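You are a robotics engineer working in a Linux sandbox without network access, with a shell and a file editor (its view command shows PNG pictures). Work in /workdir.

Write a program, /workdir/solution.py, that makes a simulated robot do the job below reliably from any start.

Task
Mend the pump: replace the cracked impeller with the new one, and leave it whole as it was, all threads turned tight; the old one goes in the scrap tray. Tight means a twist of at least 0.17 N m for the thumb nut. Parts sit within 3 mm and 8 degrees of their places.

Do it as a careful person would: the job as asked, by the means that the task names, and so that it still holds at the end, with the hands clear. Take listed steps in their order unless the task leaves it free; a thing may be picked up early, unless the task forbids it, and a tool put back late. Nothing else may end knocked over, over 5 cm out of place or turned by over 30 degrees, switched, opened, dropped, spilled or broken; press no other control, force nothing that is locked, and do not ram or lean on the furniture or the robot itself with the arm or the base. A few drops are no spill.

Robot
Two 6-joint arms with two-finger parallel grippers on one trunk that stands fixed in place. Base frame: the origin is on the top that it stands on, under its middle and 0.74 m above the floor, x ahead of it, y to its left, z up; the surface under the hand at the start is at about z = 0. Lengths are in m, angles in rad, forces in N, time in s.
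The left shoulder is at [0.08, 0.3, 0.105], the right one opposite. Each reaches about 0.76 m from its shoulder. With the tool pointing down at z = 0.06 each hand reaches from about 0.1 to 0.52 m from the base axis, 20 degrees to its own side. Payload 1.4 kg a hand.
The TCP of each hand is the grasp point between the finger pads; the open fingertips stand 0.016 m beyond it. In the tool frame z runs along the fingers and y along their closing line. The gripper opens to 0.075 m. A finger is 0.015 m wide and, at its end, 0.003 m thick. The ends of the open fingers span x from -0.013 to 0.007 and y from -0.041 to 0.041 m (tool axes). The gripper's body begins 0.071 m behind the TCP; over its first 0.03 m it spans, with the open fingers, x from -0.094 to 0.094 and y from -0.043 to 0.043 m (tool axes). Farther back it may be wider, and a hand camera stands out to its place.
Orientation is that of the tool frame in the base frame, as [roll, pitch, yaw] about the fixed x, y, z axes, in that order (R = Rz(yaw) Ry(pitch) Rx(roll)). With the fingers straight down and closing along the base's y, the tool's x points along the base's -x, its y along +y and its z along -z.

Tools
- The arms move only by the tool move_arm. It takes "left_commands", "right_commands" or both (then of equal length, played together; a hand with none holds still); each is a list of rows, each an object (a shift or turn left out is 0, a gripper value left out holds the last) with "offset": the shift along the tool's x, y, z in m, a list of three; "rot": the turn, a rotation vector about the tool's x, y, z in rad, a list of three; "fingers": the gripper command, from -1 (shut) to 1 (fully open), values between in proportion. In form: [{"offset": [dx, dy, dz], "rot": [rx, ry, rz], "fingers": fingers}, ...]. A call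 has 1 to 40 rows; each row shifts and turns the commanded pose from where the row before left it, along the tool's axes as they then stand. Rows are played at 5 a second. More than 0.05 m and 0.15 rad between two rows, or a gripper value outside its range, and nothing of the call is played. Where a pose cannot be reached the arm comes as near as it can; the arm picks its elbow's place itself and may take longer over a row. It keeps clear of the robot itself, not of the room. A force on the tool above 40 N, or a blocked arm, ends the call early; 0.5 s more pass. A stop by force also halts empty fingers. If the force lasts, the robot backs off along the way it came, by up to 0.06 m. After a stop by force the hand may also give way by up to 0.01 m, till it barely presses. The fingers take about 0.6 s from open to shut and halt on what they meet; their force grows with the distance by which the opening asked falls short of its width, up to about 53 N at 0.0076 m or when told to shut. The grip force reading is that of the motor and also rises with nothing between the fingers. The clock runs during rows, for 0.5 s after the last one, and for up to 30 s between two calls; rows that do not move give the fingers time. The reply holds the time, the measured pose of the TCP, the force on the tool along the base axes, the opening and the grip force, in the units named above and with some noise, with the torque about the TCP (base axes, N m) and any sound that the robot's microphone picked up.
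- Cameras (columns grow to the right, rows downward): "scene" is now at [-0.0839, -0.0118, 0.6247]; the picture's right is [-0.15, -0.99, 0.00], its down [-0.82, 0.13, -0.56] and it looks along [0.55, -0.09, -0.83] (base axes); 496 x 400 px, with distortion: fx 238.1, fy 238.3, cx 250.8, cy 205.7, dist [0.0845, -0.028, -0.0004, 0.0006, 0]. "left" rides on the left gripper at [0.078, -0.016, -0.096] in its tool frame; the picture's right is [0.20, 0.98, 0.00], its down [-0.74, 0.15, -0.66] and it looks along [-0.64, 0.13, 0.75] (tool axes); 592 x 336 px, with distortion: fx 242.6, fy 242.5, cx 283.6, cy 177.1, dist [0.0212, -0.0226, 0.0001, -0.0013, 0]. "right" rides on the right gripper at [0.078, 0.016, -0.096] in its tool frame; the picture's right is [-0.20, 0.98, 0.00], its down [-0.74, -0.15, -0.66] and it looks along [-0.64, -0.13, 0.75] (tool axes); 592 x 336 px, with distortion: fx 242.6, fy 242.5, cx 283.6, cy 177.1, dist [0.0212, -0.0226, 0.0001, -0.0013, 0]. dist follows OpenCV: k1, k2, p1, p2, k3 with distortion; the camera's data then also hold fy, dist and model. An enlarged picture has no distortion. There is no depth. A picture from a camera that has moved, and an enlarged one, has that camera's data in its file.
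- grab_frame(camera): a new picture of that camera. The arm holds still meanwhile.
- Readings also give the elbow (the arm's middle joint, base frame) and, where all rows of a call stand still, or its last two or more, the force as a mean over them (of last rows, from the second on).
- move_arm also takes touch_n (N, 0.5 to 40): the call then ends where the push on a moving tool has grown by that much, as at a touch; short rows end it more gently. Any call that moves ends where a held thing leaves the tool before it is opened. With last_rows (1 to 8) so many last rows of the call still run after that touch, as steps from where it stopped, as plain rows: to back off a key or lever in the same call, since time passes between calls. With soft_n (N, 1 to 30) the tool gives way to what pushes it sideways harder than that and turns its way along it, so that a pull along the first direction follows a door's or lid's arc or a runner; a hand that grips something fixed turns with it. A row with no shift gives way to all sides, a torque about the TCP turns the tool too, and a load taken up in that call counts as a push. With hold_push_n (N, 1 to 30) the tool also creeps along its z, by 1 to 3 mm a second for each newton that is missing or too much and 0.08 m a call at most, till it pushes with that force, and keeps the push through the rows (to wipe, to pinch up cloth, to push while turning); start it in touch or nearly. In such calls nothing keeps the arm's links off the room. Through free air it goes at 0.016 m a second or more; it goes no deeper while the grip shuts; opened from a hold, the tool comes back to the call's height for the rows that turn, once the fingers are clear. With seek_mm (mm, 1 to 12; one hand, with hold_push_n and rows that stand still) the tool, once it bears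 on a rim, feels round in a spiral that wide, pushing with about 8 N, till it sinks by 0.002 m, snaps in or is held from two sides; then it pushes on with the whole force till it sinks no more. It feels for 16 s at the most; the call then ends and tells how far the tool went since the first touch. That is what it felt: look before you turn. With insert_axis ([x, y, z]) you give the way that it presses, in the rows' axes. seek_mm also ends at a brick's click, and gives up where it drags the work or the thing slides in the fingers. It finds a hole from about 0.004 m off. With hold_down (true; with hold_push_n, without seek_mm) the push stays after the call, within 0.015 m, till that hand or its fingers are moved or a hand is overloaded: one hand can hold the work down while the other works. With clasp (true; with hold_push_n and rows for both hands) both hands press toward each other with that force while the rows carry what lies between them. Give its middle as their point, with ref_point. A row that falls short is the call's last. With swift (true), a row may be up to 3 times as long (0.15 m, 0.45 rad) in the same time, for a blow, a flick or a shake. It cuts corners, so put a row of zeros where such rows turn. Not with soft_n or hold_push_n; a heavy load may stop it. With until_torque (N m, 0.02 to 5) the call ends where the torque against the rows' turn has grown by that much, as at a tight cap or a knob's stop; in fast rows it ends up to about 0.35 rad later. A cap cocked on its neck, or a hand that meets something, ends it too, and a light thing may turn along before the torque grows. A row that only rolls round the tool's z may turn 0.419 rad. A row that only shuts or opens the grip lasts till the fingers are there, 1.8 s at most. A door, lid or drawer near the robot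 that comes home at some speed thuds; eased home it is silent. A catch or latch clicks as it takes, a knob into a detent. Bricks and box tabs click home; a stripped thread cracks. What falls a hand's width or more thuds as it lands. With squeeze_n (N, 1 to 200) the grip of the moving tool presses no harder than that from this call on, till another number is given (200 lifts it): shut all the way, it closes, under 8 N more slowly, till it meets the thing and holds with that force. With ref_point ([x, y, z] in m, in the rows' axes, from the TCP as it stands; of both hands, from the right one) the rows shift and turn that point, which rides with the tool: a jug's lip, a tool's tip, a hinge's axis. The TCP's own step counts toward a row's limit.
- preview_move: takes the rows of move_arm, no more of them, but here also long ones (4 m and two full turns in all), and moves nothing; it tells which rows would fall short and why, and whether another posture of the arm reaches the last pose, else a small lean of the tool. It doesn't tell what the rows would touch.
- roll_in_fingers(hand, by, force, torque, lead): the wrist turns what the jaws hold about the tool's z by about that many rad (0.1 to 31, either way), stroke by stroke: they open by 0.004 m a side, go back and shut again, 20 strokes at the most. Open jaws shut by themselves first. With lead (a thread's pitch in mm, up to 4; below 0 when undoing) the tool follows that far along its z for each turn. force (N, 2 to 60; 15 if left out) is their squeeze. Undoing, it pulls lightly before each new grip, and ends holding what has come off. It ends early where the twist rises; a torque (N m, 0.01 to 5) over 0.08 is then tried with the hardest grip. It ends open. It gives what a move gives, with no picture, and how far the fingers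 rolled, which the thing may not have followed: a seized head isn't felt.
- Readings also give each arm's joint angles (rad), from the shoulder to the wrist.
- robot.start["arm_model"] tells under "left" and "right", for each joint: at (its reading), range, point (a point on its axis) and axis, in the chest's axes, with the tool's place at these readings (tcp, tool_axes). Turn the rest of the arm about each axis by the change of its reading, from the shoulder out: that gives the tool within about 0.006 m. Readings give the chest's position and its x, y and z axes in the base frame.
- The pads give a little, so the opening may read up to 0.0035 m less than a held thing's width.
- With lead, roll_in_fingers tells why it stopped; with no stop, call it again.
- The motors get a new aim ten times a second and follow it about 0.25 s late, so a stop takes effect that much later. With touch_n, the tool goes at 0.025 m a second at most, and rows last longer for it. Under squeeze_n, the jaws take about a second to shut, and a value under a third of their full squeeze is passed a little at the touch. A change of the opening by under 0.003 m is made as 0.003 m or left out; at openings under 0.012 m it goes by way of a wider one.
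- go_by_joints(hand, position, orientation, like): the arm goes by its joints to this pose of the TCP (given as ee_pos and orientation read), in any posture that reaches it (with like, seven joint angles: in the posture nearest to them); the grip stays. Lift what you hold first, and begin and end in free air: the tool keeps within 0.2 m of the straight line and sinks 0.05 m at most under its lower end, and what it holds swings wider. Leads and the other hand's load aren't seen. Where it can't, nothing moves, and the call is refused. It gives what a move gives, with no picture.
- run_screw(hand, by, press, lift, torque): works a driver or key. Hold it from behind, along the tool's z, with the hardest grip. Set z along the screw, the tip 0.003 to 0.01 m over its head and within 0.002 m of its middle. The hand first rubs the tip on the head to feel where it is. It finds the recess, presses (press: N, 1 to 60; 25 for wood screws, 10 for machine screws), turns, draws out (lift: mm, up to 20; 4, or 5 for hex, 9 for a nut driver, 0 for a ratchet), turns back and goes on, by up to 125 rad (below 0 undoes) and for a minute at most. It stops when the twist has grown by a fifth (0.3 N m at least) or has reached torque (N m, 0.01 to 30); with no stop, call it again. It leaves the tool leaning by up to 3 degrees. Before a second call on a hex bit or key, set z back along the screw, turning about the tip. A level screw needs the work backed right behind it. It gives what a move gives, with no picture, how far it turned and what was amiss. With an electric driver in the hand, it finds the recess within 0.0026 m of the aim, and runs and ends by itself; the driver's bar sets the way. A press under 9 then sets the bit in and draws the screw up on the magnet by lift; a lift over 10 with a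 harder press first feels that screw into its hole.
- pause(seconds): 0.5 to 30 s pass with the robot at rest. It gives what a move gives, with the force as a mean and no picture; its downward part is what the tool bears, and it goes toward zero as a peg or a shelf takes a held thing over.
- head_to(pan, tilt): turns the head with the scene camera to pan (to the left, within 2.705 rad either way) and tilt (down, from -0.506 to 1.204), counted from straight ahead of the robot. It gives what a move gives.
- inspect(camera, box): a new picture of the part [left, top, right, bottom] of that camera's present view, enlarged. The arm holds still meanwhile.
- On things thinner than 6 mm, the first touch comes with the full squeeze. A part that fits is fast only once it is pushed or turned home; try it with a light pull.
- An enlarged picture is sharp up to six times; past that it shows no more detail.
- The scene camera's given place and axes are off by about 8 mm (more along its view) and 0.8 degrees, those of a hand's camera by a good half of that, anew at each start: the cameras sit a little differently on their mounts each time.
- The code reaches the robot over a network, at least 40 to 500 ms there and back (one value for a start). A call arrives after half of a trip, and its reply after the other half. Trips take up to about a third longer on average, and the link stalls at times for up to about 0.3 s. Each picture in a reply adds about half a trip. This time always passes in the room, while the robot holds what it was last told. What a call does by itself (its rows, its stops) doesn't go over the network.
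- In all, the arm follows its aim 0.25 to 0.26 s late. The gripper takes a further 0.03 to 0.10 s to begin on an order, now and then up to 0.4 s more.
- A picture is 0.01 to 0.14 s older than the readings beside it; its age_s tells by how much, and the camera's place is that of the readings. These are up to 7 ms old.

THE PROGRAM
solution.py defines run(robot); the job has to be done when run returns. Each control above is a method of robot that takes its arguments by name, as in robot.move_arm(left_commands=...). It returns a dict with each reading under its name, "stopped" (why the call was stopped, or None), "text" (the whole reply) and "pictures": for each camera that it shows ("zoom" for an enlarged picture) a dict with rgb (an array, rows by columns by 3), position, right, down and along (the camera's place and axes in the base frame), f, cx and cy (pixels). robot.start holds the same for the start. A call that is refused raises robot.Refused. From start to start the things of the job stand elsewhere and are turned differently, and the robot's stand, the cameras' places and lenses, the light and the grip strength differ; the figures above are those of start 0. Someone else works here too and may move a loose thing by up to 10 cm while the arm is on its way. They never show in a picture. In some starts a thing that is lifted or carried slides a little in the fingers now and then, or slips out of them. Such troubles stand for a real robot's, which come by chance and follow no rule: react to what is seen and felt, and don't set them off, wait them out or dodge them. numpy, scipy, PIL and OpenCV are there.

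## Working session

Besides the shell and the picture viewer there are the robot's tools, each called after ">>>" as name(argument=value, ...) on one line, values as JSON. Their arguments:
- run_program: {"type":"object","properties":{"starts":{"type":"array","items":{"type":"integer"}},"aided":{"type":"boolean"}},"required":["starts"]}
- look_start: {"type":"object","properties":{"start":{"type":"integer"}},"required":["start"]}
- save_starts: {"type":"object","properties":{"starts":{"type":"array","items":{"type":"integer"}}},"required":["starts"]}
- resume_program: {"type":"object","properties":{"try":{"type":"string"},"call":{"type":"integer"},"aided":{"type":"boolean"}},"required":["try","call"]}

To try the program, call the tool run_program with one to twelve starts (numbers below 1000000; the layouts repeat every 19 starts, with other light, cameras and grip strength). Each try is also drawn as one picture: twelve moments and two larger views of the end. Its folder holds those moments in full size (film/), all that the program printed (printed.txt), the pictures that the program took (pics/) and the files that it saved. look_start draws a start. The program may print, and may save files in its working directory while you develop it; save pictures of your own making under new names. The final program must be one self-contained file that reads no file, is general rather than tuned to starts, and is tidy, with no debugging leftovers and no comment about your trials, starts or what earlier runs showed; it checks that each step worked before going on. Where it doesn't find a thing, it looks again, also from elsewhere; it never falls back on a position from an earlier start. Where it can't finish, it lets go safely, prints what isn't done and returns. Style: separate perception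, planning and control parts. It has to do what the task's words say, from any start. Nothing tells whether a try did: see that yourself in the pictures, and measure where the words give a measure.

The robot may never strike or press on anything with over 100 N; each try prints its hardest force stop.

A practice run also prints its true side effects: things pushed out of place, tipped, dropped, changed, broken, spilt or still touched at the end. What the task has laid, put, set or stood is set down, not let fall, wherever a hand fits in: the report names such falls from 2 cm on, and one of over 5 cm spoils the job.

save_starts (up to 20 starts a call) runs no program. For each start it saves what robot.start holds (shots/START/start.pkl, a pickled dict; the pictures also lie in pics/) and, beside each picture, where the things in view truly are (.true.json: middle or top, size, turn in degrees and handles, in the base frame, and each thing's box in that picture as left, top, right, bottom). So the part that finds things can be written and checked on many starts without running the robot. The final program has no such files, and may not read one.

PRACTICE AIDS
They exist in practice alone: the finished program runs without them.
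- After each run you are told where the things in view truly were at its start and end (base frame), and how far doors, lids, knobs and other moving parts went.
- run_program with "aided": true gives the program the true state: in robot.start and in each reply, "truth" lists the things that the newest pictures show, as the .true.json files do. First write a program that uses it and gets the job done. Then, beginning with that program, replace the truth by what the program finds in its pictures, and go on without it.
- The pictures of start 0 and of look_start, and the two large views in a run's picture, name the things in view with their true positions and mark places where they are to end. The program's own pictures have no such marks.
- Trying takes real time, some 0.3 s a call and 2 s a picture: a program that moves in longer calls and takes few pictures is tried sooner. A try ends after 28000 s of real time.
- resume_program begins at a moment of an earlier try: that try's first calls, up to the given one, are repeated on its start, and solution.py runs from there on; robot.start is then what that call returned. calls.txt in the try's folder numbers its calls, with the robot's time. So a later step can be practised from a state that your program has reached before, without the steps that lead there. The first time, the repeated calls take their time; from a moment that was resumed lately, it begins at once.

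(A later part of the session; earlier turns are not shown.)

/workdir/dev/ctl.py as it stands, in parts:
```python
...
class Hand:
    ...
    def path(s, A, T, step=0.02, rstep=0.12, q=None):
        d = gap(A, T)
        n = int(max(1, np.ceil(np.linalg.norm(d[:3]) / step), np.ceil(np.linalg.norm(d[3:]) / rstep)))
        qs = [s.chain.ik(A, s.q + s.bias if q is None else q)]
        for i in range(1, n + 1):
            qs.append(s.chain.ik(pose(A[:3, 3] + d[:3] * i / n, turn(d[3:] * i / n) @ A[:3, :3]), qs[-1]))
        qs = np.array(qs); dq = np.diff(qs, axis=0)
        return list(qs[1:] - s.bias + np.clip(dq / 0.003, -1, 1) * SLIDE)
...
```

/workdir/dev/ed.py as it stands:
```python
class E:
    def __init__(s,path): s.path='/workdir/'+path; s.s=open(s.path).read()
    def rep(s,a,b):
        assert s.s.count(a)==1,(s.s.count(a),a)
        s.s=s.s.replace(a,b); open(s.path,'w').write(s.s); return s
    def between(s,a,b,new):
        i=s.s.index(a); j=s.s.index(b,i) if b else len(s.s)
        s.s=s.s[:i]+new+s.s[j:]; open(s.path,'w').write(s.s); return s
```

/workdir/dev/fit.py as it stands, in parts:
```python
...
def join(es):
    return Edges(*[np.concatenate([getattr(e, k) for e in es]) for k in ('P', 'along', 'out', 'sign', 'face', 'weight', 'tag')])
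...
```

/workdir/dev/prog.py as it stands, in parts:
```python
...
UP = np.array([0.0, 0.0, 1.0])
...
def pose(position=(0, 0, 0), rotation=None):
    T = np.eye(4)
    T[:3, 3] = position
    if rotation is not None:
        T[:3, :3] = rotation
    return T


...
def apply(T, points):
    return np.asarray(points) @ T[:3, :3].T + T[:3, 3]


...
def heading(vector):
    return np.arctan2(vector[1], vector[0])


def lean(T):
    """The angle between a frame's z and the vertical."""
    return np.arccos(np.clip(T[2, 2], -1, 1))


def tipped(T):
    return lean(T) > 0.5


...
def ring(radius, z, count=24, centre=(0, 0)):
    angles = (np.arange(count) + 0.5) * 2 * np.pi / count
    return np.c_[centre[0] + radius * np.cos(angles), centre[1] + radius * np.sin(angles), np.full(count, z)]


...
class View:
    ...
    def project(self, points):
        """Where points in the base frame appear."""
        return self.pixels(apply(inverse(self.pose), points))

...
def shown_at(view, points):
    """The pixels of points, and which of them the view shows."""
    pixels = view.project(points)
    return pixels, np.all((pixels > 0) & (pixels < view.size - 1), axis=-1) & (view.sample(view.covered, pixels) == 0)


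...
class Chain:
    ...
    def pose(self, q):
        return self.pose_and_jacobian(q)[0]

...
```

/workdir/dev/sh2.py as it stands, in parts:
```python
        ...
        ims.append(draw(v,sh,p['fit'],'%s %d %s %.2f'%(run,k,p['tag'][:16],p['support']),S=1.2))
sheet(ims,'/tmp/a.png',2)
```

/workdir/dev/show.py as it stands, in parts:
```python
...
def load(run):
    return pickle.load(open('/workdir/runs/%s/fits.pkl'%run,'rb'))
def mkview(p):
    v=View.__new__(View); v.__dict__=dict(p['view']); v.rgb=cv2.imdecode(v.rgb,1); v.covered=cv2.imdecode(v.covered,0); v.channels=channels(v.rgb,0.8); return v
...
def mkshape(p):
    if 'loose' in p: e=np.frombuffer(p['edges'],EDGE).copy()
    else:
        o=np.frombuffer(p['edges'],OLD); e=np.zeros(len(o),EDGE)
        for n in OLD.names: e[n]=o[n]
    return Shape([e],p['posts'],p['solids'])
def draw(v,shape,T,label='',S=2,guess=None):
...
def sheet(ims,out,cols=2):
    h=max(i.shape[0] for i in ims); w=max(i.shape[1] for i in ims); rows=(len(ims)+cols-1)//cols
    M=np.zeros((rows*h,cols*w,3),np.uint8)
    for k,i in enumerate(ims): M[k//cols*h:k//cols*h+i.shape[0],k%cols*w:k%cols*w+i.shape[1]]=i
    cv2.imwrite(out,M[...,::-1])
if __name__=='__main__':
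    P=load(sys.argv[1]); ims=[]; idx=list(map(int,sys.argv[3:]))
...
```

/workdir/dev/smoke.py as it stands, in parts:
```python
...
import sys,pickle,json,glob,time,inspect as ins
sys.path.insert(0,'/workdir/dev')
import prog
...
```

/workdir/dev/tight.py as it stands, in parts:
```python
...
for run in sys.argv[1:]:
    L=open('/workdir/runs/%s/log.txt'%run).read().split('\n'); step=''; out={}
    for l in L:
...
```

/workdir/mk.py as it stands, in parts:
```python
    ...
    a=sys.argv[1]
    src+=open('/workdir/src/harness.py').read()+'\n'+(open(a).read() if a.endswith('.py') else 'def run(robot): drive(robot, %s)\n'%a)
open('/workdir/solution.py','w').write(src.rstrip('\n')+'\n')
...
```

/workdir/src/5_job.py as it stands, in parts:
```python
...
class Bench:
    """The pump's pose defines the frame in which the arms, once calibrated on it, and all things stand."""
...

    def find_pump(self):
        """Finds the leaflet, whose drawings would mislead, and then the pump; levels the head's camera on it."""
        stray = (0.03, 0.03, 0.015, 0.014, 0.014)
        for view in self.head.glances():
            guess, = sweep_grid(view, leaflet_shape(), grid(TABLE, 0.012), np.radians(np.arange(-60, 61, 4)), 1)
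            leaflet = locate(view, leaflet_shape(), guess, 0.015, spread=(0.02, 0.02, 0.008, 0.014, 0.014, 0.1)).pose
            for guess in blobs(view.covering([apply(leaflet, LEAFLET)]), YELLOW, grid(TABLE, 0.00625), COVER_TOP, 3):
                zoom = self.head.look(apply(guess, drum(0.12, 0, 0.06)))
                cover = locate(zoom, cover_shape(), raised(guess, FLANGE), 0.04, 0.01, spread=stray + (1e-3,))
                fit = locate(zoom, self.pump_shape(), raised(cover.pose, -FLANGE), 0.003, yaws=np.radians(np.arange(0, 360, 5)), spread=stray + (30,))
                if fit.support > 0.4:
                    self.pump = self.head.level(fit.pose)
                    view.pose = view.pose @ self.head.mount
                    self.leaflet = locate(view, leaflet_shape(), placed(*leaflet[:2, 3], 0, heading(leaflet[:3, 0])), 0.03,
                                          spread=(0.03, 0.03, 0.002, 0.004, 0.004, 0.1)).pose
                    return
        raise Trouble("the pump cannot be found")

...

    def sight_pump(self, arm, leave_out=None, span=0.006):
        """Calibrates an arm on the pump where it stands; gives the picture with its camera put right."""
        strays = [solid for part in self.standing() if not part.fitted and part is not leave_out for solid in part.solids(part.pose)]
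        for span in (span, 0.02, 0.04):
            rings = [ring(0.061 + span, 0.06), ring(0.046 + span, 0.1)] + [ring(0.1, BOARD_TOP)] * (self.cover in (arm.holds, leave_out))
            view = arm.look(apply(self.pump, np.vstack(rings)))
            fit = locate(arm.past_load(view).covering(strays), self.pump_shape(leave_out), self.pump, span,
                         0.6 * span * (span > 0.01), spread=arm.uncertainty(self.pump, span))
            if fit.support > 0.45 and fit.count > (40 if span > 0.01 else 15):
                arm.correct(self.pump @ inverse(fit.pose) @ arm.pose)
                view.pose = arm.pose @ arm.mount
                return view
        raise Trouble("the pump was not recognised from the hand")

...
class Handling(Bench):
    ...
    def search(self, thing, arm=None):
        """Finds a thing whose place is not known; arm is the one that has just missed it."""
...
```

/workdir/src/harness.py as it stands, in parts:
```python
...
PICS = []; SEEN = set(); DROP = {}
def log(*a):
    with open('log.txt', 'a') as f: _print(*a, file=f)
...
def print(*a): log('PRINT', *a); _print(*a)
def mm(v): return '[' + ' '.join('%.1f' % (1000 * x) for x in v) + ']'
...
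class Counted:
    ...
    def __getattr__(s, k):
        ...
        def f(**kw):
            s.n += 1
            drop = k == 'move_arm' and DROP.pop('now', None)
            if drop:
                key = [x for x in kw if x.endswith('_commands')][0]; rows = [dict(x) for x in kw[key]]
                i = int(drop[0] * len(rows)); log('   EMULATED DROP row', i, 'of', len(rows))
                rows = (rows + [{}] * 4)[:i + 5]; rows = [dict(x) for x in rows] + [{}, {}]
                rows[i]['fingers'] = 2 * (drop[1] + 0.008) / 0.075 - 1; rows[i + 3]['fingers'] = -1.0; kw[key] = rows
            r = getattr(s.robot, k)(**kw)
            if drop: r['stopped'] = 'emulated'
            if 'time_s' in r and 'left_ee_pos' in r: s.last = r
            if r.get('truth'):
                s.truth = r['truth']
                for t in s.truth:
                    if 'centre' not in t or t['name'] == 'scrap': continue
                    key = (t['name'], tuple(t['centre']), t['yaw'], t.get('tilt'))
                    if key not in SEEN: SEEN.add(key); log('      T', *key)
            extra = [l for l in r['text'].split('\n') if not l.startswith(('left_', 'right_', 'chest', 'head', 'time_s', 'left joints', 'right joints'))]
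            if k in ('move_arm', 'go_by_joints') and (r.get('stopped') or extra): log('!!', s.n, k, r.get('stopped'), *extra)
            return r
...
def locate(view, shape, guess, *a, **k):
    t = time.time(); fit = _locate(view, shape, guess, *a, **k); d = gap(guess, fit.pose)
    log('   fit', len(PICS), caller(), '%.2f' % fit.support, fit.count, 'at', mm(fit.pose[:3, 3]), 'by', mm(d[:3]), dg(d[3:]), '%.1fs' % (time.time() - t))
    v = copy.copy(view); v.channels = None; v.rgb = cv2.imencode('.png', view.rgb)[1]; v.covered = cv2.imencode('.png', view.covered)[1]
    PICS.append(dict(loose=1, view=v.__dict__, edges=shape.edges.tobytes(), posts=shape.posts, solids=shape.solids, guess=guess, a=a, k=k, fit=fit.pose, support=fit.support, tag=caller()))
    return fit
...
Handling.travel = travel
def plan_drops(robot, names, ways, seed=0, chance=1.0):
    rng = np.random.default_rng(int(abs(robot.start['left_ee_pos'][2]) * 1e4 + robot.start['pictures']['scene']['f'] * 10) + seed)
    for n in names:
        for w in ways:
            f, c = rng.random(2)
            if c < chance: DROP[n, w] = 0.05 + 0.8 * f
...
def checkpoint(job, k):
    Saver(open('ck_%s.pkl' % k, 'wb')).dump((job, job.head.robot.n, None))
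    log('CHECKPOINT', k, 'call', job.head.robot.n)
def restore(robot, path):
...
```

>>> run_program(starts=[20,23,26,29,32,35], aided=true)

```text
start 20: the program ran to its end; ended at 571 s after 353 calls; force stops 0; side effects: none; picture: runs/030_start20/film.png
truly, at the start (base frame, m): new impeller middle [0.302, 0.117, 0.019], turned -180.0 degrees; pump cover middle [0.28, -0.048, 0.085], turned -90.0 degrees; thumb nut middle [0.321, -0.048, 0.084], turned -90.0 degrees; thumb nut middle [0.259, -0.012, 0.084], turned -90.0 degrees; thumb nut middle [0.26, -0.084, 0.084], turned -90.0 degrees; scrap top [0.192, -0.225, 0.004], turned -115.0 degrees; scrap tray middle [0.192, -0.225, 0.014], turned -115.0 degrees; pump leaflet middle [0.554, -0.077, 0.133], turned -98.0 degrees
truly, at the end (base frame, m): pump cover middle [0.281, -0.048, 0.085], turned -90.0 degrees; thumb nut middle [0.153, -0.046, 0.008], turned -33.0 degrees; thumb nut middle [0.176, -0.084, 0.008], turned 135.0 degrees; thumb nut middle [0.16, 0.032, 0.008], turned 28.0 degrees; scrap top [0.192, -0.225, 0.004], turned -115.0 degrees; scrap tray middle [0.192, -0.225, 0.014], turned -115.0 degrees; pump leaflet middle [0.554, -0.077, 0.133], turned -98.0 degrees
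the thumb nut 1 slipped out of the fingers; trying again
the thumb nut 1 does not stand where it was put; trying again
the thumb nut 1 is no longer where it stood; trying again
the thumb nut 1 does not stand where it was put; trying again
the thumb nut 2 slipped out of the fingers; trying again
the thumb nut 2 does not stand where it was put; trying again
the thumb nut 3 slipped out of the fingers; trying again

start 23: the program ran to its end; ended at 245 s after 154 calls; force stops 0; side effects: none; picture: runs/030_start23/film.png
truly, at the start (base frame, m): new impeller middle [0.166, 0.135, 0.019], turned 4.0 degrees; pump cover middle [0.28, 0.052, 0.085], turned -90.0 degrees; thumb nut middle [0.321, 0.052, 0.084], turned -90.0 degrees; thumb nut middle [0.259, 0.088, 0.084], turned -90.0 degrees; thumb nut middle [0.26, 0.016, 0.084], turned -90.0 degrees; scrap top [0.16, -0.083, 0.004], turned -127.0 degrees; pump leaflet middle [0.494, -0.005, 0.133], turned -78.0 degrees; scrap tray middle [0.16, -0.083, 0.014], turned -127.0 degrees
truly, at the end (base frame, m): new impeller middle [0.166, 0.135, 0.019], turned 4.0 degrees; pump cover middle [0.28, 0.052, 0.085], turned -90.0 degrees; thumb nut middle [0.304, 0.05, 0.084], turned 18.0 degrees; thumb nut middle [0.259, 0.088, 0.084], turned -90.0 degrees; thumb nut middle [0.259, 0.016, 0.084], turned -90.0 degrees; scrap top [0.16, -0.083, 0.004], turned -127.0 degrees; pump leaflet middle [0.494, -0.005, 0.133], turned -78.0 degrees; scrap tray middle [0.16, -0.083, 0.014], turned -127.0 degrees
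the thumb nut 1 slipped out of the fingers; trying again
the thumb nut 1 is no longer where it stood; trying again
the thumb nut 1 is no longer where it stood; trying again
the thumb nut 1 is no longer where it stood; trying again
the thumb nut 1 is no longer where it stood; trying again
the thumb nut 1 is no longer where it stood; trying again
step 1 ne 1583, in put_aside
    self.pick_up(carrier, part)
    ~~~~~~~~~~~~^^^^^^^^^^^^^^^
  File "solution.py", line 1530, in pick_up
    raise Trouble(f"the {part.name} could not be picked up")
<run_path>.Trouble: the thumb nut 1 could not be picked up

start 26: the program ran to its end; ended at 507 s after 292 calls; force stops 0; side effects: none; picture: runs/030_start26/film.png
truly, at the start (base frame, m): new impeller middle [0.34, 0.152, 0.019], turned -116.0 degrees; pump cover middle [0.28, -0.048, 0.085], turned -90.0 degrees; thumb nut middle [0.321, -0.048, 0.084], turned -90.0 degrees; thumb nut middle [0.259, -0.012, 0.084], turned -90.0 degrees; thumb nut middle [0.26, -0.084, 0.084], turned -90.0 degrees; scrap top [0.28, -0.272, 0.004], turned -99.0 degrees; scrap tray middle [0.28, -0.272, 0.014], turned -99.0 degrees; pump leaflet middle [0.485, -0.172, 0.133], turned -100.0 degrees
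truly, at the end (base frame, m): new impeller middle [0.34, 0.152, 0.019], turned -116.0 degrees; pump cover middle [0.28, -0.049, 0.085], turned -90.0 degrees; thumb nut middle [0.152, -0.054, 0.008], turned -51.0 degrees; thumb nut middle [0.168, 0.01, 0.008], turned -50.0 degrees; thumb nut middle [0.152, -0.124, 0.008], turned -66.0 degrees; pump leaflet middle [0.485, -0.172, 0.133], turned -100.0 degrees; scrap tray middle [0.28, -0.272, 0.014], turned -99.0 degrees
the thumb nut 1 slipped out of the fingers; trying again
the thumb nut 2 slipped out of the fingers; trying again
the thumb nut 3 slipped out of the fingers; trying again
the thumb nut 3 is no longer where it stood; trying again
the thumb nut 3 is no longer where it stood; trying again
the thumb nut 3 is no longer where it stood; trying again
the thumb nut 3 is no longer where it stood; trying again
the thumb nut 3 is no longer where it stood; trying again
step 3 line 1583, in put_aside
    self.pick_up(carrier, part)
    ~~~~~~~~~~~~^^^^^^^^^^^^^^^
  File "solution.py", line 1525, in pick_up
    raise Lost(part, arm, "is no longer where it stood")
<run_path>.Lost: the thumb nut 3 is no longer where it stood

start 29: the program ran to its end; ended at 642 s after 386 calls; force stops 2, the hardest at 40 N; side effects: ip cover is still touched; picture: runs/030_start29/film.png
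truly, at the start (base frame, m): new impeller middle [0.287, 0.192, 0.019], turned 144.0 degrees; pump cover middle [0.33, 0.052, 0.085], turned -90.0 degrees; thumb nut middle [0.371, 0.052, 0.084], turned -90.0 degrees; thumb nut middle [0.309, 0.088, 0.084], turned -90.0 degrees; thumb nut middle [0.31, 0.016, 0.084], turned -90.0 degrees; scrap top [0.23, -0.159, 0.004], turned -67.0 degrees; pump leaflet middle [0.523, 0.147, 0.133], turned -94.0 degrees; scrap tray middle [0.23, -0.159, 0.014], turned -67.0 degrees
truly, at the end (base frame, m): new impeller middle [0.287, 0.192, 0.019], turned 144.0 degrees; pump cover middle [0.33, 0.052, 0.085], turned -90.0 degrees; thumb nut middle [0.206, 0.053, 0.008], turned -18.0 degrees; thumb nut middle [0.219, -0.016, 0.01], turned 33.0 degrees; thumb nut middle [0.31, 0.016, 0.084], turned -90.0 degrees; scrap top [0.23, -0.159, 0.004], turned -67.0 degrees; pump leaflet middle [0.523, 0.147, 0.133], turned -94.0 degrees; scrap tray middle [0.23, -0.159, 0.014], turned -67.0 degrees
the thumb nut 1 slipped out of the fingers; trying again
the thumb nut 1 does not stand where it was put; trying again
the thumb nut 1 is no longer where it stood; trying again
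the left arm is blocked; trying again
the thumb nut 1 is no longer where it stood; trying again
the thumb nut 2 slipped out of the fingers; trying again
the thumb nut 2 is no longer where it stood; trying again
the thumb nut 2 is no longer where it stood; trying again
the thumb nut 2 is no longer where it stood; trying again
the thumb nut 2 does not stand where it was put; trying again
the thumb nut 2 does not stand where it was put; trying again
step 2 ^^^^^^^^^^^^^^^^^^^^^^^^^^^^^^^
  File "solution.py", line 1968, in travel
    return _travel(s, arm, *a, **k)
  File "solution.py", line 1384, in travel
    raise Trouble(f"the {arm.side} arm is blocked")
<run_path>.Trouble: the left arm is blocked

start 32: the program ran to its end; ended at 457 s after 263 calls; force stops 0; side effects: none; picture: runs/030_start32/film.png
truly, at the start (base frame, m): new impeller middle [0.197, 0.198, 0.019], turned -48.0 degrees; pump cover middle [0.33, -0.048, 0.085], turned -90.0 degrees; thumb nut middle [0.371, -0.048, 0.084], turned -90.0 degrees; thumb nut middle [0.309, -0.012, 0.084], turned -90.0 degrees; thumb nut middle [0.31, -0.084, 0.084], turned -90.0 degrees; scrap top [0.305, -0.292, 0.004], turned -118.0 degrees; scrap tray middle [0.305, -0.292, 0.014], turned -118.0 degrees; pump leaflet middle [0.561, -0.084, 0.133], turned -100.0 degrees
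truly, at the end (base frame, m): new impeller middle [0.197, 0.198, 0.019], turned -48.0 degrees; pump cover middle [0.33, -0.048, 0.085], turned -90.0 degrees; thumb nut middle [0.209, -0.039, 0.008], turned -37.0 degrees; thumb nut middle [0.213, -0.103, 0.008], turned -76.0 degrees; thumb nut middle [0.2, 0.019, 0.008], turned 13.0 degrees; scrap top [0.305, -0.292, 0.004], turned -118.0 degrees; scrap tray middle [0.305, -0.292, 0.014], turned -118.0 degrees; pump leaflet middle [0.561, -0.084, 0.133], turned -100.0 degrees
the thumb nut 1 slipped out of the fingers; trying again
the thumb nut 2 slipped out of the fingers; trying again
the thumb nut 3 slipped out of the fingers; trying again
the thumb nut 3 is no longer where it stood; trying again
the thumb nut 3 is no longer where it stood; trying again
the thumb nut 3 is no longer where it stood; trying again
the thumb nut 3 is no longer where it stood; trying again
the thumb nut 3 is no longer where it stood; trying again
step 3 line 1583, in put_aside
    self.pick_up(carrier, part)
    ~~~~~~~~~~~~^^^^^^^^^^^^^^^
  File "solution.py", line 1525, in pick_up
    raise Lost(part, arm, "is no longer where it stood")
<run_path>.Lost: the thumb nut 3 is no longer where it stood

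start 35: the program ran to its end; ended at 558 s after 336 calls; force stops 0; side effects: none; picture: runs/030_start35/film.png
truly, at the start (base frame, m): new impeller middle [0.382, -0.011, 0.019], turned -169.0 degrees; pump cover middle [0.28, 0.052, 0.085], turned -90.0 degrees; thumb nut middle [0.321, 0.052, 0.084], turned -90.0 degrees; thumb nut middle [0.259, 0.088, 0.084], turned -90.0 degrees; thumb nut middle [0.26, 0.016, 0.084], turned -90.0 degrees; scrap top [0.222, -0.123, 0.004], turned -93.0 degrees; scrap tray middle [0.222, -0.123, 0.014], turned -93.0 degrees; pump leaflet middle [0.535, 0.036, 0.133], turned -89.0 degrees
truly, at the end (base frame, m): new impeller middle [0.382, -0.011, 0.019], turned -169.0 degrees; pump cover middle [0.281, 0.052, 0.085], turned -90.0 degrees; thumb nut middle [0.162, 0.046, 0.008], turned -48.0 degrees; thumb nut middle [0.161, 0.11, 0.008], turned -115.0 degrees; thumb nut middle [0.282, 0.198, 0.008], turned 117.0 degrees; scrap top [0.222, -0.123, 0.004], turned -93.0 degrees; scrap tray middle [0.222, -0.123, 0.014], turned -93.0 degrees; pump leaflet middle [0.535, 0.036, 0.133], turned -89.0 degrees
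the thumb nut 1 slipped out of the fingers; trying again
the thumb nut 1 is no longer where it stood; trying again
the thumb nut 1 is no longer where it stood; trying again
the thumb nut 2 slipped out of the fingers; trying again
the thumb nut 3 slipped out of the fingers; trying again
the thumb nut 3 is no longer where it stood; trying again
the thumb nut 3 is no longer where it stood; trying again
the thumb nut 3 is no longer where it stood; trying again
the thumb nut 3 is no longer where it stood; trying again
```

```bash
cd /workdir && cat > dev/drops.py <<'E'
"""python dev/drops.py run... : the story after each drop"""
import sys,re
for run in sys.argv[1:]:
    print('=====',run); on=False; lastT=None; best=None
    def flush():
        global best
        if best: print('    ',best[1]); best=None
    for l in open('/workdir/runs/%s/log.txt'%run):
        l=re.sub(r' +',' ',l.strip()).replace('[ ','[').replace(',','')
        if 'EMULATED' in l or 'left the tool' in l: on=True; print(' '+l[:60])
        if l.startswith('CHECKPOINT'): on=False
        if l.startswith('PRINT') and not on: on=True
        if not on: continue
        if l.startswith('T '): lastT=l; continue
        if l.startswith('FOUND') or l.startswith('PRINT') or l.startswith('!!') or l.startswith('SEEN') or l.startswith('GRASP'):
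            if lastT: print('   ',lastT); lastT=None
            print('  ',l[:130].replace('; trying again',''))
E
cat > /tmp/e6.py <<'E'
import sys; sys.path.insert(0,'/workdir/dev')
from ed import E
h=E('src/harness.py')
h.rep('''def plan_drops(''','''def posed(T): return '%s lean %.0f to %.0f' % (mm(T[:3, 3]), np.degrees(lean(T)), np.degrees(heading(T[:3, 2])))
_spot = Bench.spot
def spot(s, camera, thing, area):
    k = len(PICS); ok = _spot(s, camera, thing, area)
    top = max(range(k, len(PICS)), key=lambda i: PICS[i]['support'] * (PICS[i]['count'] > 30), default=None)
    log('FOUND' if ok else '   missed', getattr(camera, 'side', 'head'), top, top is not None and '%.2f' % PICS[top]['support'], posed(thing.pose) if ok else '')
    return ok
Bench.spot = spot
_regard = Bench.regard
def regard(s, arm, thing, *a, **k):
    n = len(PICS); ok = _regard(s, arm, thing, *a, **k)
    log('SEEN', arm.side[0], ok, n, '%.2f' % PICS[-1]['support'] if len(PICS) > n else 'hidden', posed(thing.pose))
    return ok
Bench.regard = regard
_close = Handling.close_on
def close_on(s, arm, part, *a):
    ok = _close(s, arm, part, *a)
    if not part.fitted: log('GRASP', arm.side[0], ok, arm.opening, posed(arm.pose))
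    return ok
Handling.close_on = close_on
def plan_drops(''')
h.rep("support=fit.support, tag=","support=fit.support, count=fit.count, tag=")
E
python /tmp/e6.py
for s in 20 23 26 29 32 35; do echo "== $s"; python - $s <<'E'
import sys,re
L=[re.sub(r' +',' ',l.strip()).replace('[ ','[').replace(',','') for l in open('/workdir/runs/030_start%s/log.txt'%sys.argv[1])]
lastT=None; sp=[]
for l in L:
    if l.startswith('T thumb'): lastT=l
    if l.startswith('fit') and ' spot<' in l: sp.append(l); continue
    if sp and (l.startswith('PRINT') or 'pick_up' in l or 'CHECK' in l):
        b=max(sp[-4:],key=lambda x:float(x.split()[3])); print('   found after',len(sp),'stance',sp[-4:].index(b),' '.join(b.split()[i] for i in (1,3,4,6,7,8))); sp=[]
    if 'EMULATED' in l: print(l[9:])
    if l.startswith('PRINT'): print('  ',l[16:45],'|',lastT[12:])
E
done 2>&1 | cut -c1-110 | grep -v "found after [12] "
```

```text
== 20
DROP row 3 of 15
   nut 1 slipped out of the fing | (0.305 -0.03 0.088) -57.0 90
   found after 12 stance 2 28 0.56 115 [311.6 -16.1 81.4]
   nut 1 does not stand where it | (0.156 -0.046 0.012) -57.0 90
   found after 12 stance 2 47 0.54 113 [318.5 -22.5 81.4]
   nut 1 is no longer where it s | (0.156 -0.046 0.012) -57.0 90
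   found after 4 stance 2 54 0.72 105 [142.4 -43.5 12.9]
   nut 1 does not stand where it | (0.155 -0.031 0.01) -5.0 53
   found after 4 stance 1 63 0.72 120 [148.4 -31.7 5.7]
DROP row 4 of 12
   nut 2 slipped out of the fing | (0.19 -0.041 0.008) 157.0 180
   found after 4 stance 0 79 0.62 16 [181.6 -32.0 6.0]
   nut 2 does not stand where it | (0.176 -0.084 0.008) 135.0 0
   found after 32 stance 0 121 0.94 64 [167.6 -76.7 0.1]
DROP row 6 of 14
   nut 3 slipped out of the fing | (0.199 -0.01 0.008) -16.0 0
   found after 4 stance 0 134 1.00 64 [190.2 -3.7 1.7]
== 23
DROP row 3 of 15
   nut 1 slipped out of the fing | (0.304 0.05 0.084) 18.0 0
   found after 4 stance 2 20 0.54 120 [321.3 -25.7 13.5]
   nut 1 is no longer where it s | (0.304 0.05 0.084) 18.0 0
   found after 8 stance 2 31 0.54 119 [321.6 -24.9 14.4]
   nut 1 is no longer where it s | (0.304 0.05 0.084) 18.0 0
   found after 4 stance 2 38 0.54 119 [321.4 -23.6 15.9]
   nut 1 is no longer where it s | (0.304 0.05 0.084) 18.0 0
   found after 4 stance 2 45 0.54 119 [321.6 -24.7 15.1]
   nut 1 is no longer where it s | (0.304 0.05 0.084) 18.0 0
   found after 8 stance 2 56 0.53 119 [321.3 -25.0 14.1]
   nut 1 is no longer where it s | (0.304 0.05 0.084) 18.0 0
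   found after 4 stance 1 62 0.65 82 [317.6 -5.6 33.2]
== 26
DROP row 11 of 15
   nut 1 slipped out of the fing | (0.152 -0.054 0.008) -51.0 0
   found after 4 stance 0 18 0.88 64 [148.4 -49.7 3.1]
DROP row 1 of 14
   nut 2 slipped out of the fing | (0.259 -0.012 0.09) 36.0 0
DROP row 10 of 14
   nut 3 slipped out of the fing | (0.152 -0.124 0.008) -66.0 0
   found after 8 stance 1 48 0.53 121 [329.3 -241.6 2.2]
   nut 3 is no longer where it s | (0.152 -0.124 0.008) -66.0 0
   found after 8 stance 1 59 0.55 130 [333.0 -243.2 -2.8]
   nut 3 is no longer where it s | (0.152 -0.124 0.008) -66.0 0
   found after 20 stance 2 85 0.58 75 [225.0 -143.6 11.3]
   nut 3 is no longer where it s | (0.152 -0.124 0.008) -66.0 0
   found after 12 stance 1 99 0.53 95 [379.9 20.0 7.2]
   nut 3 is no longer where it s | (0.152 -0.124 0.008) -66.0 0
   found after 24 stance 1 126 0.55 98 [312.8 30.6 20.0]
   nut 3 is no longer where it s | (0.152 -0.124 0.008) -66.0 0
   found after 28 stance 1 158 0.56 98 [312.8 30.4 20.0]
== 29
   found after 3 stance 2 9 0.81 170 [280.4 198.8 -0.2]
DROP row 10 of 17
   nut 1 slipped out of the fing | (0.238 0.037 0.012) -161.0 90
   found after 20 stance 2 37 0.69 111 [231.0 51.9 11.1]
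   nut 1 does not stand where it | (0.214 0.044 0.01) -70.0 57
   found after 20 stance 1 62 0.63 97 [209.9 57.2 5.9]
   nut 1 is no longer where it s | (0.214 0.044 0.01) -70.0 57
   found after 4 stance 0 68 1.00 64 [56.3 224.6 5.1]
   rm is blocked; trying again | (0.214 0.044 0.01) -70.0 57
   nut 1 is no longer where it s | (0.214 0.044 0.01) -70.0 57
   found after 60 stance 1 132 0.55 122 [207.3 61.7 8.5]
DROP row 4 of 14
   nut 2 slipped out of the fing | (0.218 0.028 0.008) -25.0 180
   found after 20 stance 2 166 0.92 52 [250.0 -112.2 14.3]
   nut 2 is no longer where it s | (0.218 0.028 0.008) -25.0 180
   found after 28 stance 1 196 0.56 92 [363.4 -12.4 20.3]
   nut 2 is no longer where it s | (0.218 0.028 0.008) -25.0 180
   found after 24 stance 2 225 0.50 116 [302.3 160.7 15.7]
   nut 2 is no longer where it s | (0.218 0.028 0.008) -25.0 180
   found after 28 stance 1 255 0.62 62 [218.1 35.8 5.6]
   nut 2 does not stand where it | (0.231 -0.013 0.008) -69.0 180
   found after 4 stance 0 265 1.00 12 [226.2 -3.5 -1.3]
   nut 2 does not stand where it | (0.219 -0.016 0.01) 33.0 52
   found after 4 stance 1 276 0.55 31 [328.4 114.5 10.1]
== 32
DROP row 10 of 14
   nut 1 slipped out of the fing | (0.21 -0.039 0.008) -36.0 0
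   found after 4 stance 0 18 0.87 64 [206.1 -42.4 2.0]
DROP row 5 of 12
   nut 2 slipped out of the fing | (0.234 -0.073 0.012) -64.0 90
   found after 4 stance 2 33 0.61 117 [236.9 -73.1 11.4]
DROP row 5 of 14
   nut 3 slipped out of the fing | (0.2 0.019 0.008) 13.0 180
   found after 16 stance 1 61 0.59 65 [342.8 -73.6 113.8]
   nut 3 is no longer where it s | (0.2 0.019 0.008) 13.0 180
   found after 12 stance 1 76 0.52 124 [365.3 -289.4 -0.3]
   nut 3 is no longer where it s | (0.2 0.019 0.008) 13.0 180
   found after 8 stance 2 88 0.53 111 [373.4 -119.9 15.7]
   nut 3 is no longer where it s | (0.2 0.019 0.008) 13.0 180
   found after 12 stance 1 102 0.52 124 [363.2 -287.5 2.3]
   nut 3 is no longer where it s | (0.2 0.019 0.008) 13.0 180
   found after 12 stance 1 117 0.55 123 [363.0 -287.8 2.4]
   nut 3 is no longer where it s | (0.2 0.019 0.008) 13.0 180
   found after 24 stance 1 144 0.61 129 [262.7 -259.5 5.1]
== 35
DROP row 8 of 15
   nut 1 slipped out of the fing | (0.176 0.048 0.008) -90.0 0
   found after 20 stance 1 35 0.61 119 [262.9 -64.9 16.2]
   nut 1 is no longer where it s | (0.176 0.048 0.008) -90.0 0
   found after 24 stance 1 62 0.55 127 [253.4 -61.2 20.3]
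   nut 1 is no longer where it s | (0.176 0.048 0.008) -90.0 0
   found after 28 stance 0 92 0.94 64 [180.6 45.5 0.0]
DROP row 11 of 15
   nut 2 slipped out of the fing | (0.161 0.11 0.008) -115.0 0
   found after 24 stance 0 129 0.95 64 [166.1 106.5 -0.0]
DROP row 2 of 15
   nut 3 slipped out of the fing | (0.262 0.016 0.091) 38.0 22
   found after 24 stance 1 163 0.57 103 [306.5 50.7 102.0]
   nut 3 is no longer where it s | (0.262 0.016 0.091) 38.0 22
   found after 24 stance 1 190 0.52 97 [392.5 40.0 6.7]
   nut 3 is no longer where it s | (0.262 0.016 0.091) 38.0 22
   found after 20 stance 1 213 0.52 99 [392.1 30.3 7.2]
   nut 3 is no longer where it s | (0.262 0.016 0.091) 38.0 22
   found after 16 stance 1 232 0.58 99 [264.4 -71.3 7.1]
   nut 3 is no longer where it s | (0.262 0.016 0.091) 38.0 22
   found after 4 stance 0 239 0.51 64 [265.1 13.7 83.6]
```

```bash
cd /workdir && cat > dev/crops.py <<'E'
"""python dev/crops.py run:idx,idx ... : close crops round the fitted pose -> /tmp/a.png"""
import sys
sys.path.insert(0,'/workdir/dev')
from show import *
ims=[]; R=0.03; W=260
for a in sys.argv[1:]:
    if a.startswith('R='): R=float(a[2:]); continue
    run,ks=a.split(':'); P=load(run)
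    for k in map(int,ks.split(',')):
        p=P[k]; v=mkview(p); c=apply(p['fit'],.008*UP); px=v.project(c); r=v.f*R/np.linalg.norm(v.pose[:3,3]-c); S=W/2/r
        im=cv2.getRectSubPix(draw(v,mkshape(p),p['fit'],S=S),(W,W),tuple(map(float,px*S)))
        cv2.putText(im,'%s %d %.2f'%(run[-7:],k,p['support']),(4,16),0,.5,(255,255,0),2); ims.append(im)
sheet(ims,'/tmp/a.png',6)
E
python dev/crops.py 030_start23:20,62 030_start26:48,85,99,126 030_start29:68,166,196,225 030_start32:61,76,88,144 030_start35:35,163,190 030_start20:28,54,63,79 030_start29:37,62,132,255,265 030_start32:33 030_start35:239
```

```text
(no output)
```

View /tmp/a.png

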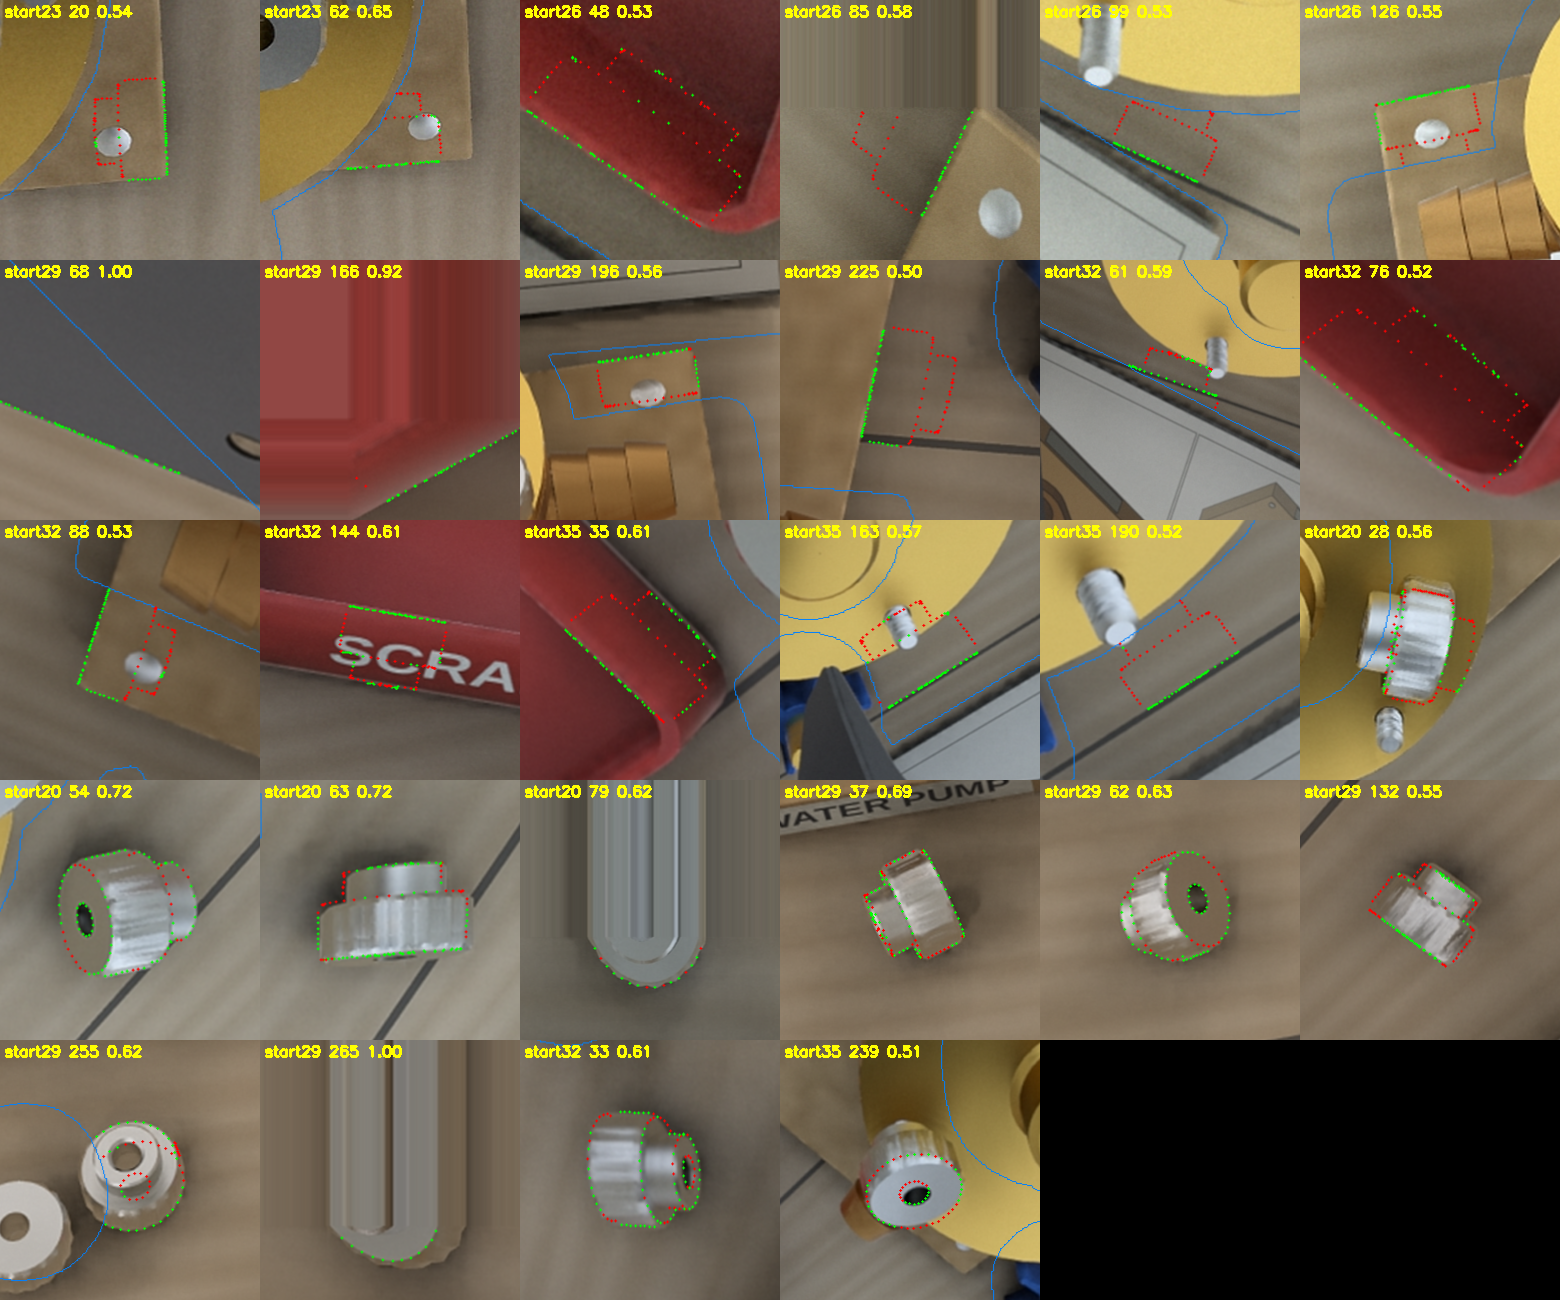

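```bash
cd /workdir && cat > dev/nutset.py <<'E'
"""labelled zoom views of the nut searches of some runs"""
import sys,re
sys.path.insert(0,'/workdir/dev')
from show import *
def nutset(runs):
    out=[]
    for run in runs:
        P=load(run); job=None; T=None; cover=None; on=False; prev=None
        pump=[p for p in P if p['tag'].startswith('find_pump') and p['support']>.4 and len(p['edges'])>30000][-1]['fit']
        pump=[p for p in P if p['tag'].startswith('sight_pump')][0]['guess']
        for l in open('/workdir/runs/%s/log.txt'%run):
            m=re.search(r'T (thumb nut|pump cover) \((.*)\) (\S+) (\S+)',l)
            if m:
                c=np.array(eval(m.group(2)))
                if m.group(1)=='pump cover': cover=c if cover is None else cover
                else: T=c,float(m.group(4))
            if 'slipped' in l: on=True
            m=re.match(r' +fit (\d+) (spot|regard)<',l)
            if m and on:
                k=int(m.group(1)); p=P[k]
                if prev is not None and np.array_equal(prev['view']['rgb'],p['view']['rgb']): continue
                prev=p; c=T[0]+(pump[:3,3]-cover)*(1,1,0); v=mkview(p)
                g=apply(p['guess'],.008*UP); g[2]=p['guess'][2,3] if not tipped(p['guess']) else g[2]-.01
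                seen=shown_at(v,c+ring(.008,0))[1].mean()
                near=np.linalg.norm(v.project(c)-v.project(g+.008*UP))*np.linalg.norm(v.pose[:3,3]-c)/v.f
                out.append(dict(run=run,k=k,kind=m.group(2),view=v,guess=pose(g),true=c,tilt=T[1],label=near<.024 and seen>.5,maybe=near<.045,head=v.pose[2,3]>.5))
    return out
if __name__=='__main__':
    S=nutset(sys.argv[1:]); print(len(S),sum(s['label'] for s in S),sum(s['maybe'] for s in S))
    ims=[]
    for s in S:
        if s['label'] and s['tilt']>0:
            v=s['view']; px=v.project(s['true']); r=v.f*.025/np.linalg.norm(v.pose[:3,3]-s['true']); W=170; k=W/2/r
            im=cv2.getRectSubPix(draw(v,None,None,S=k),(W,W),tuple(map(float,px*k))); cv2.putText(im,'%s %d %s %d'%(s['run'][-2:],s['k'],s['kind'][0],s['tilt']),(4,16),0,.5,(255,255,0),2); ims.append(im)
    sheet(ims,'/tmp/a.png',9)
E
python dev/nutset.py 030_start{20,23,26,29,32,35} 029_start14
```

```text
385 83 115
```

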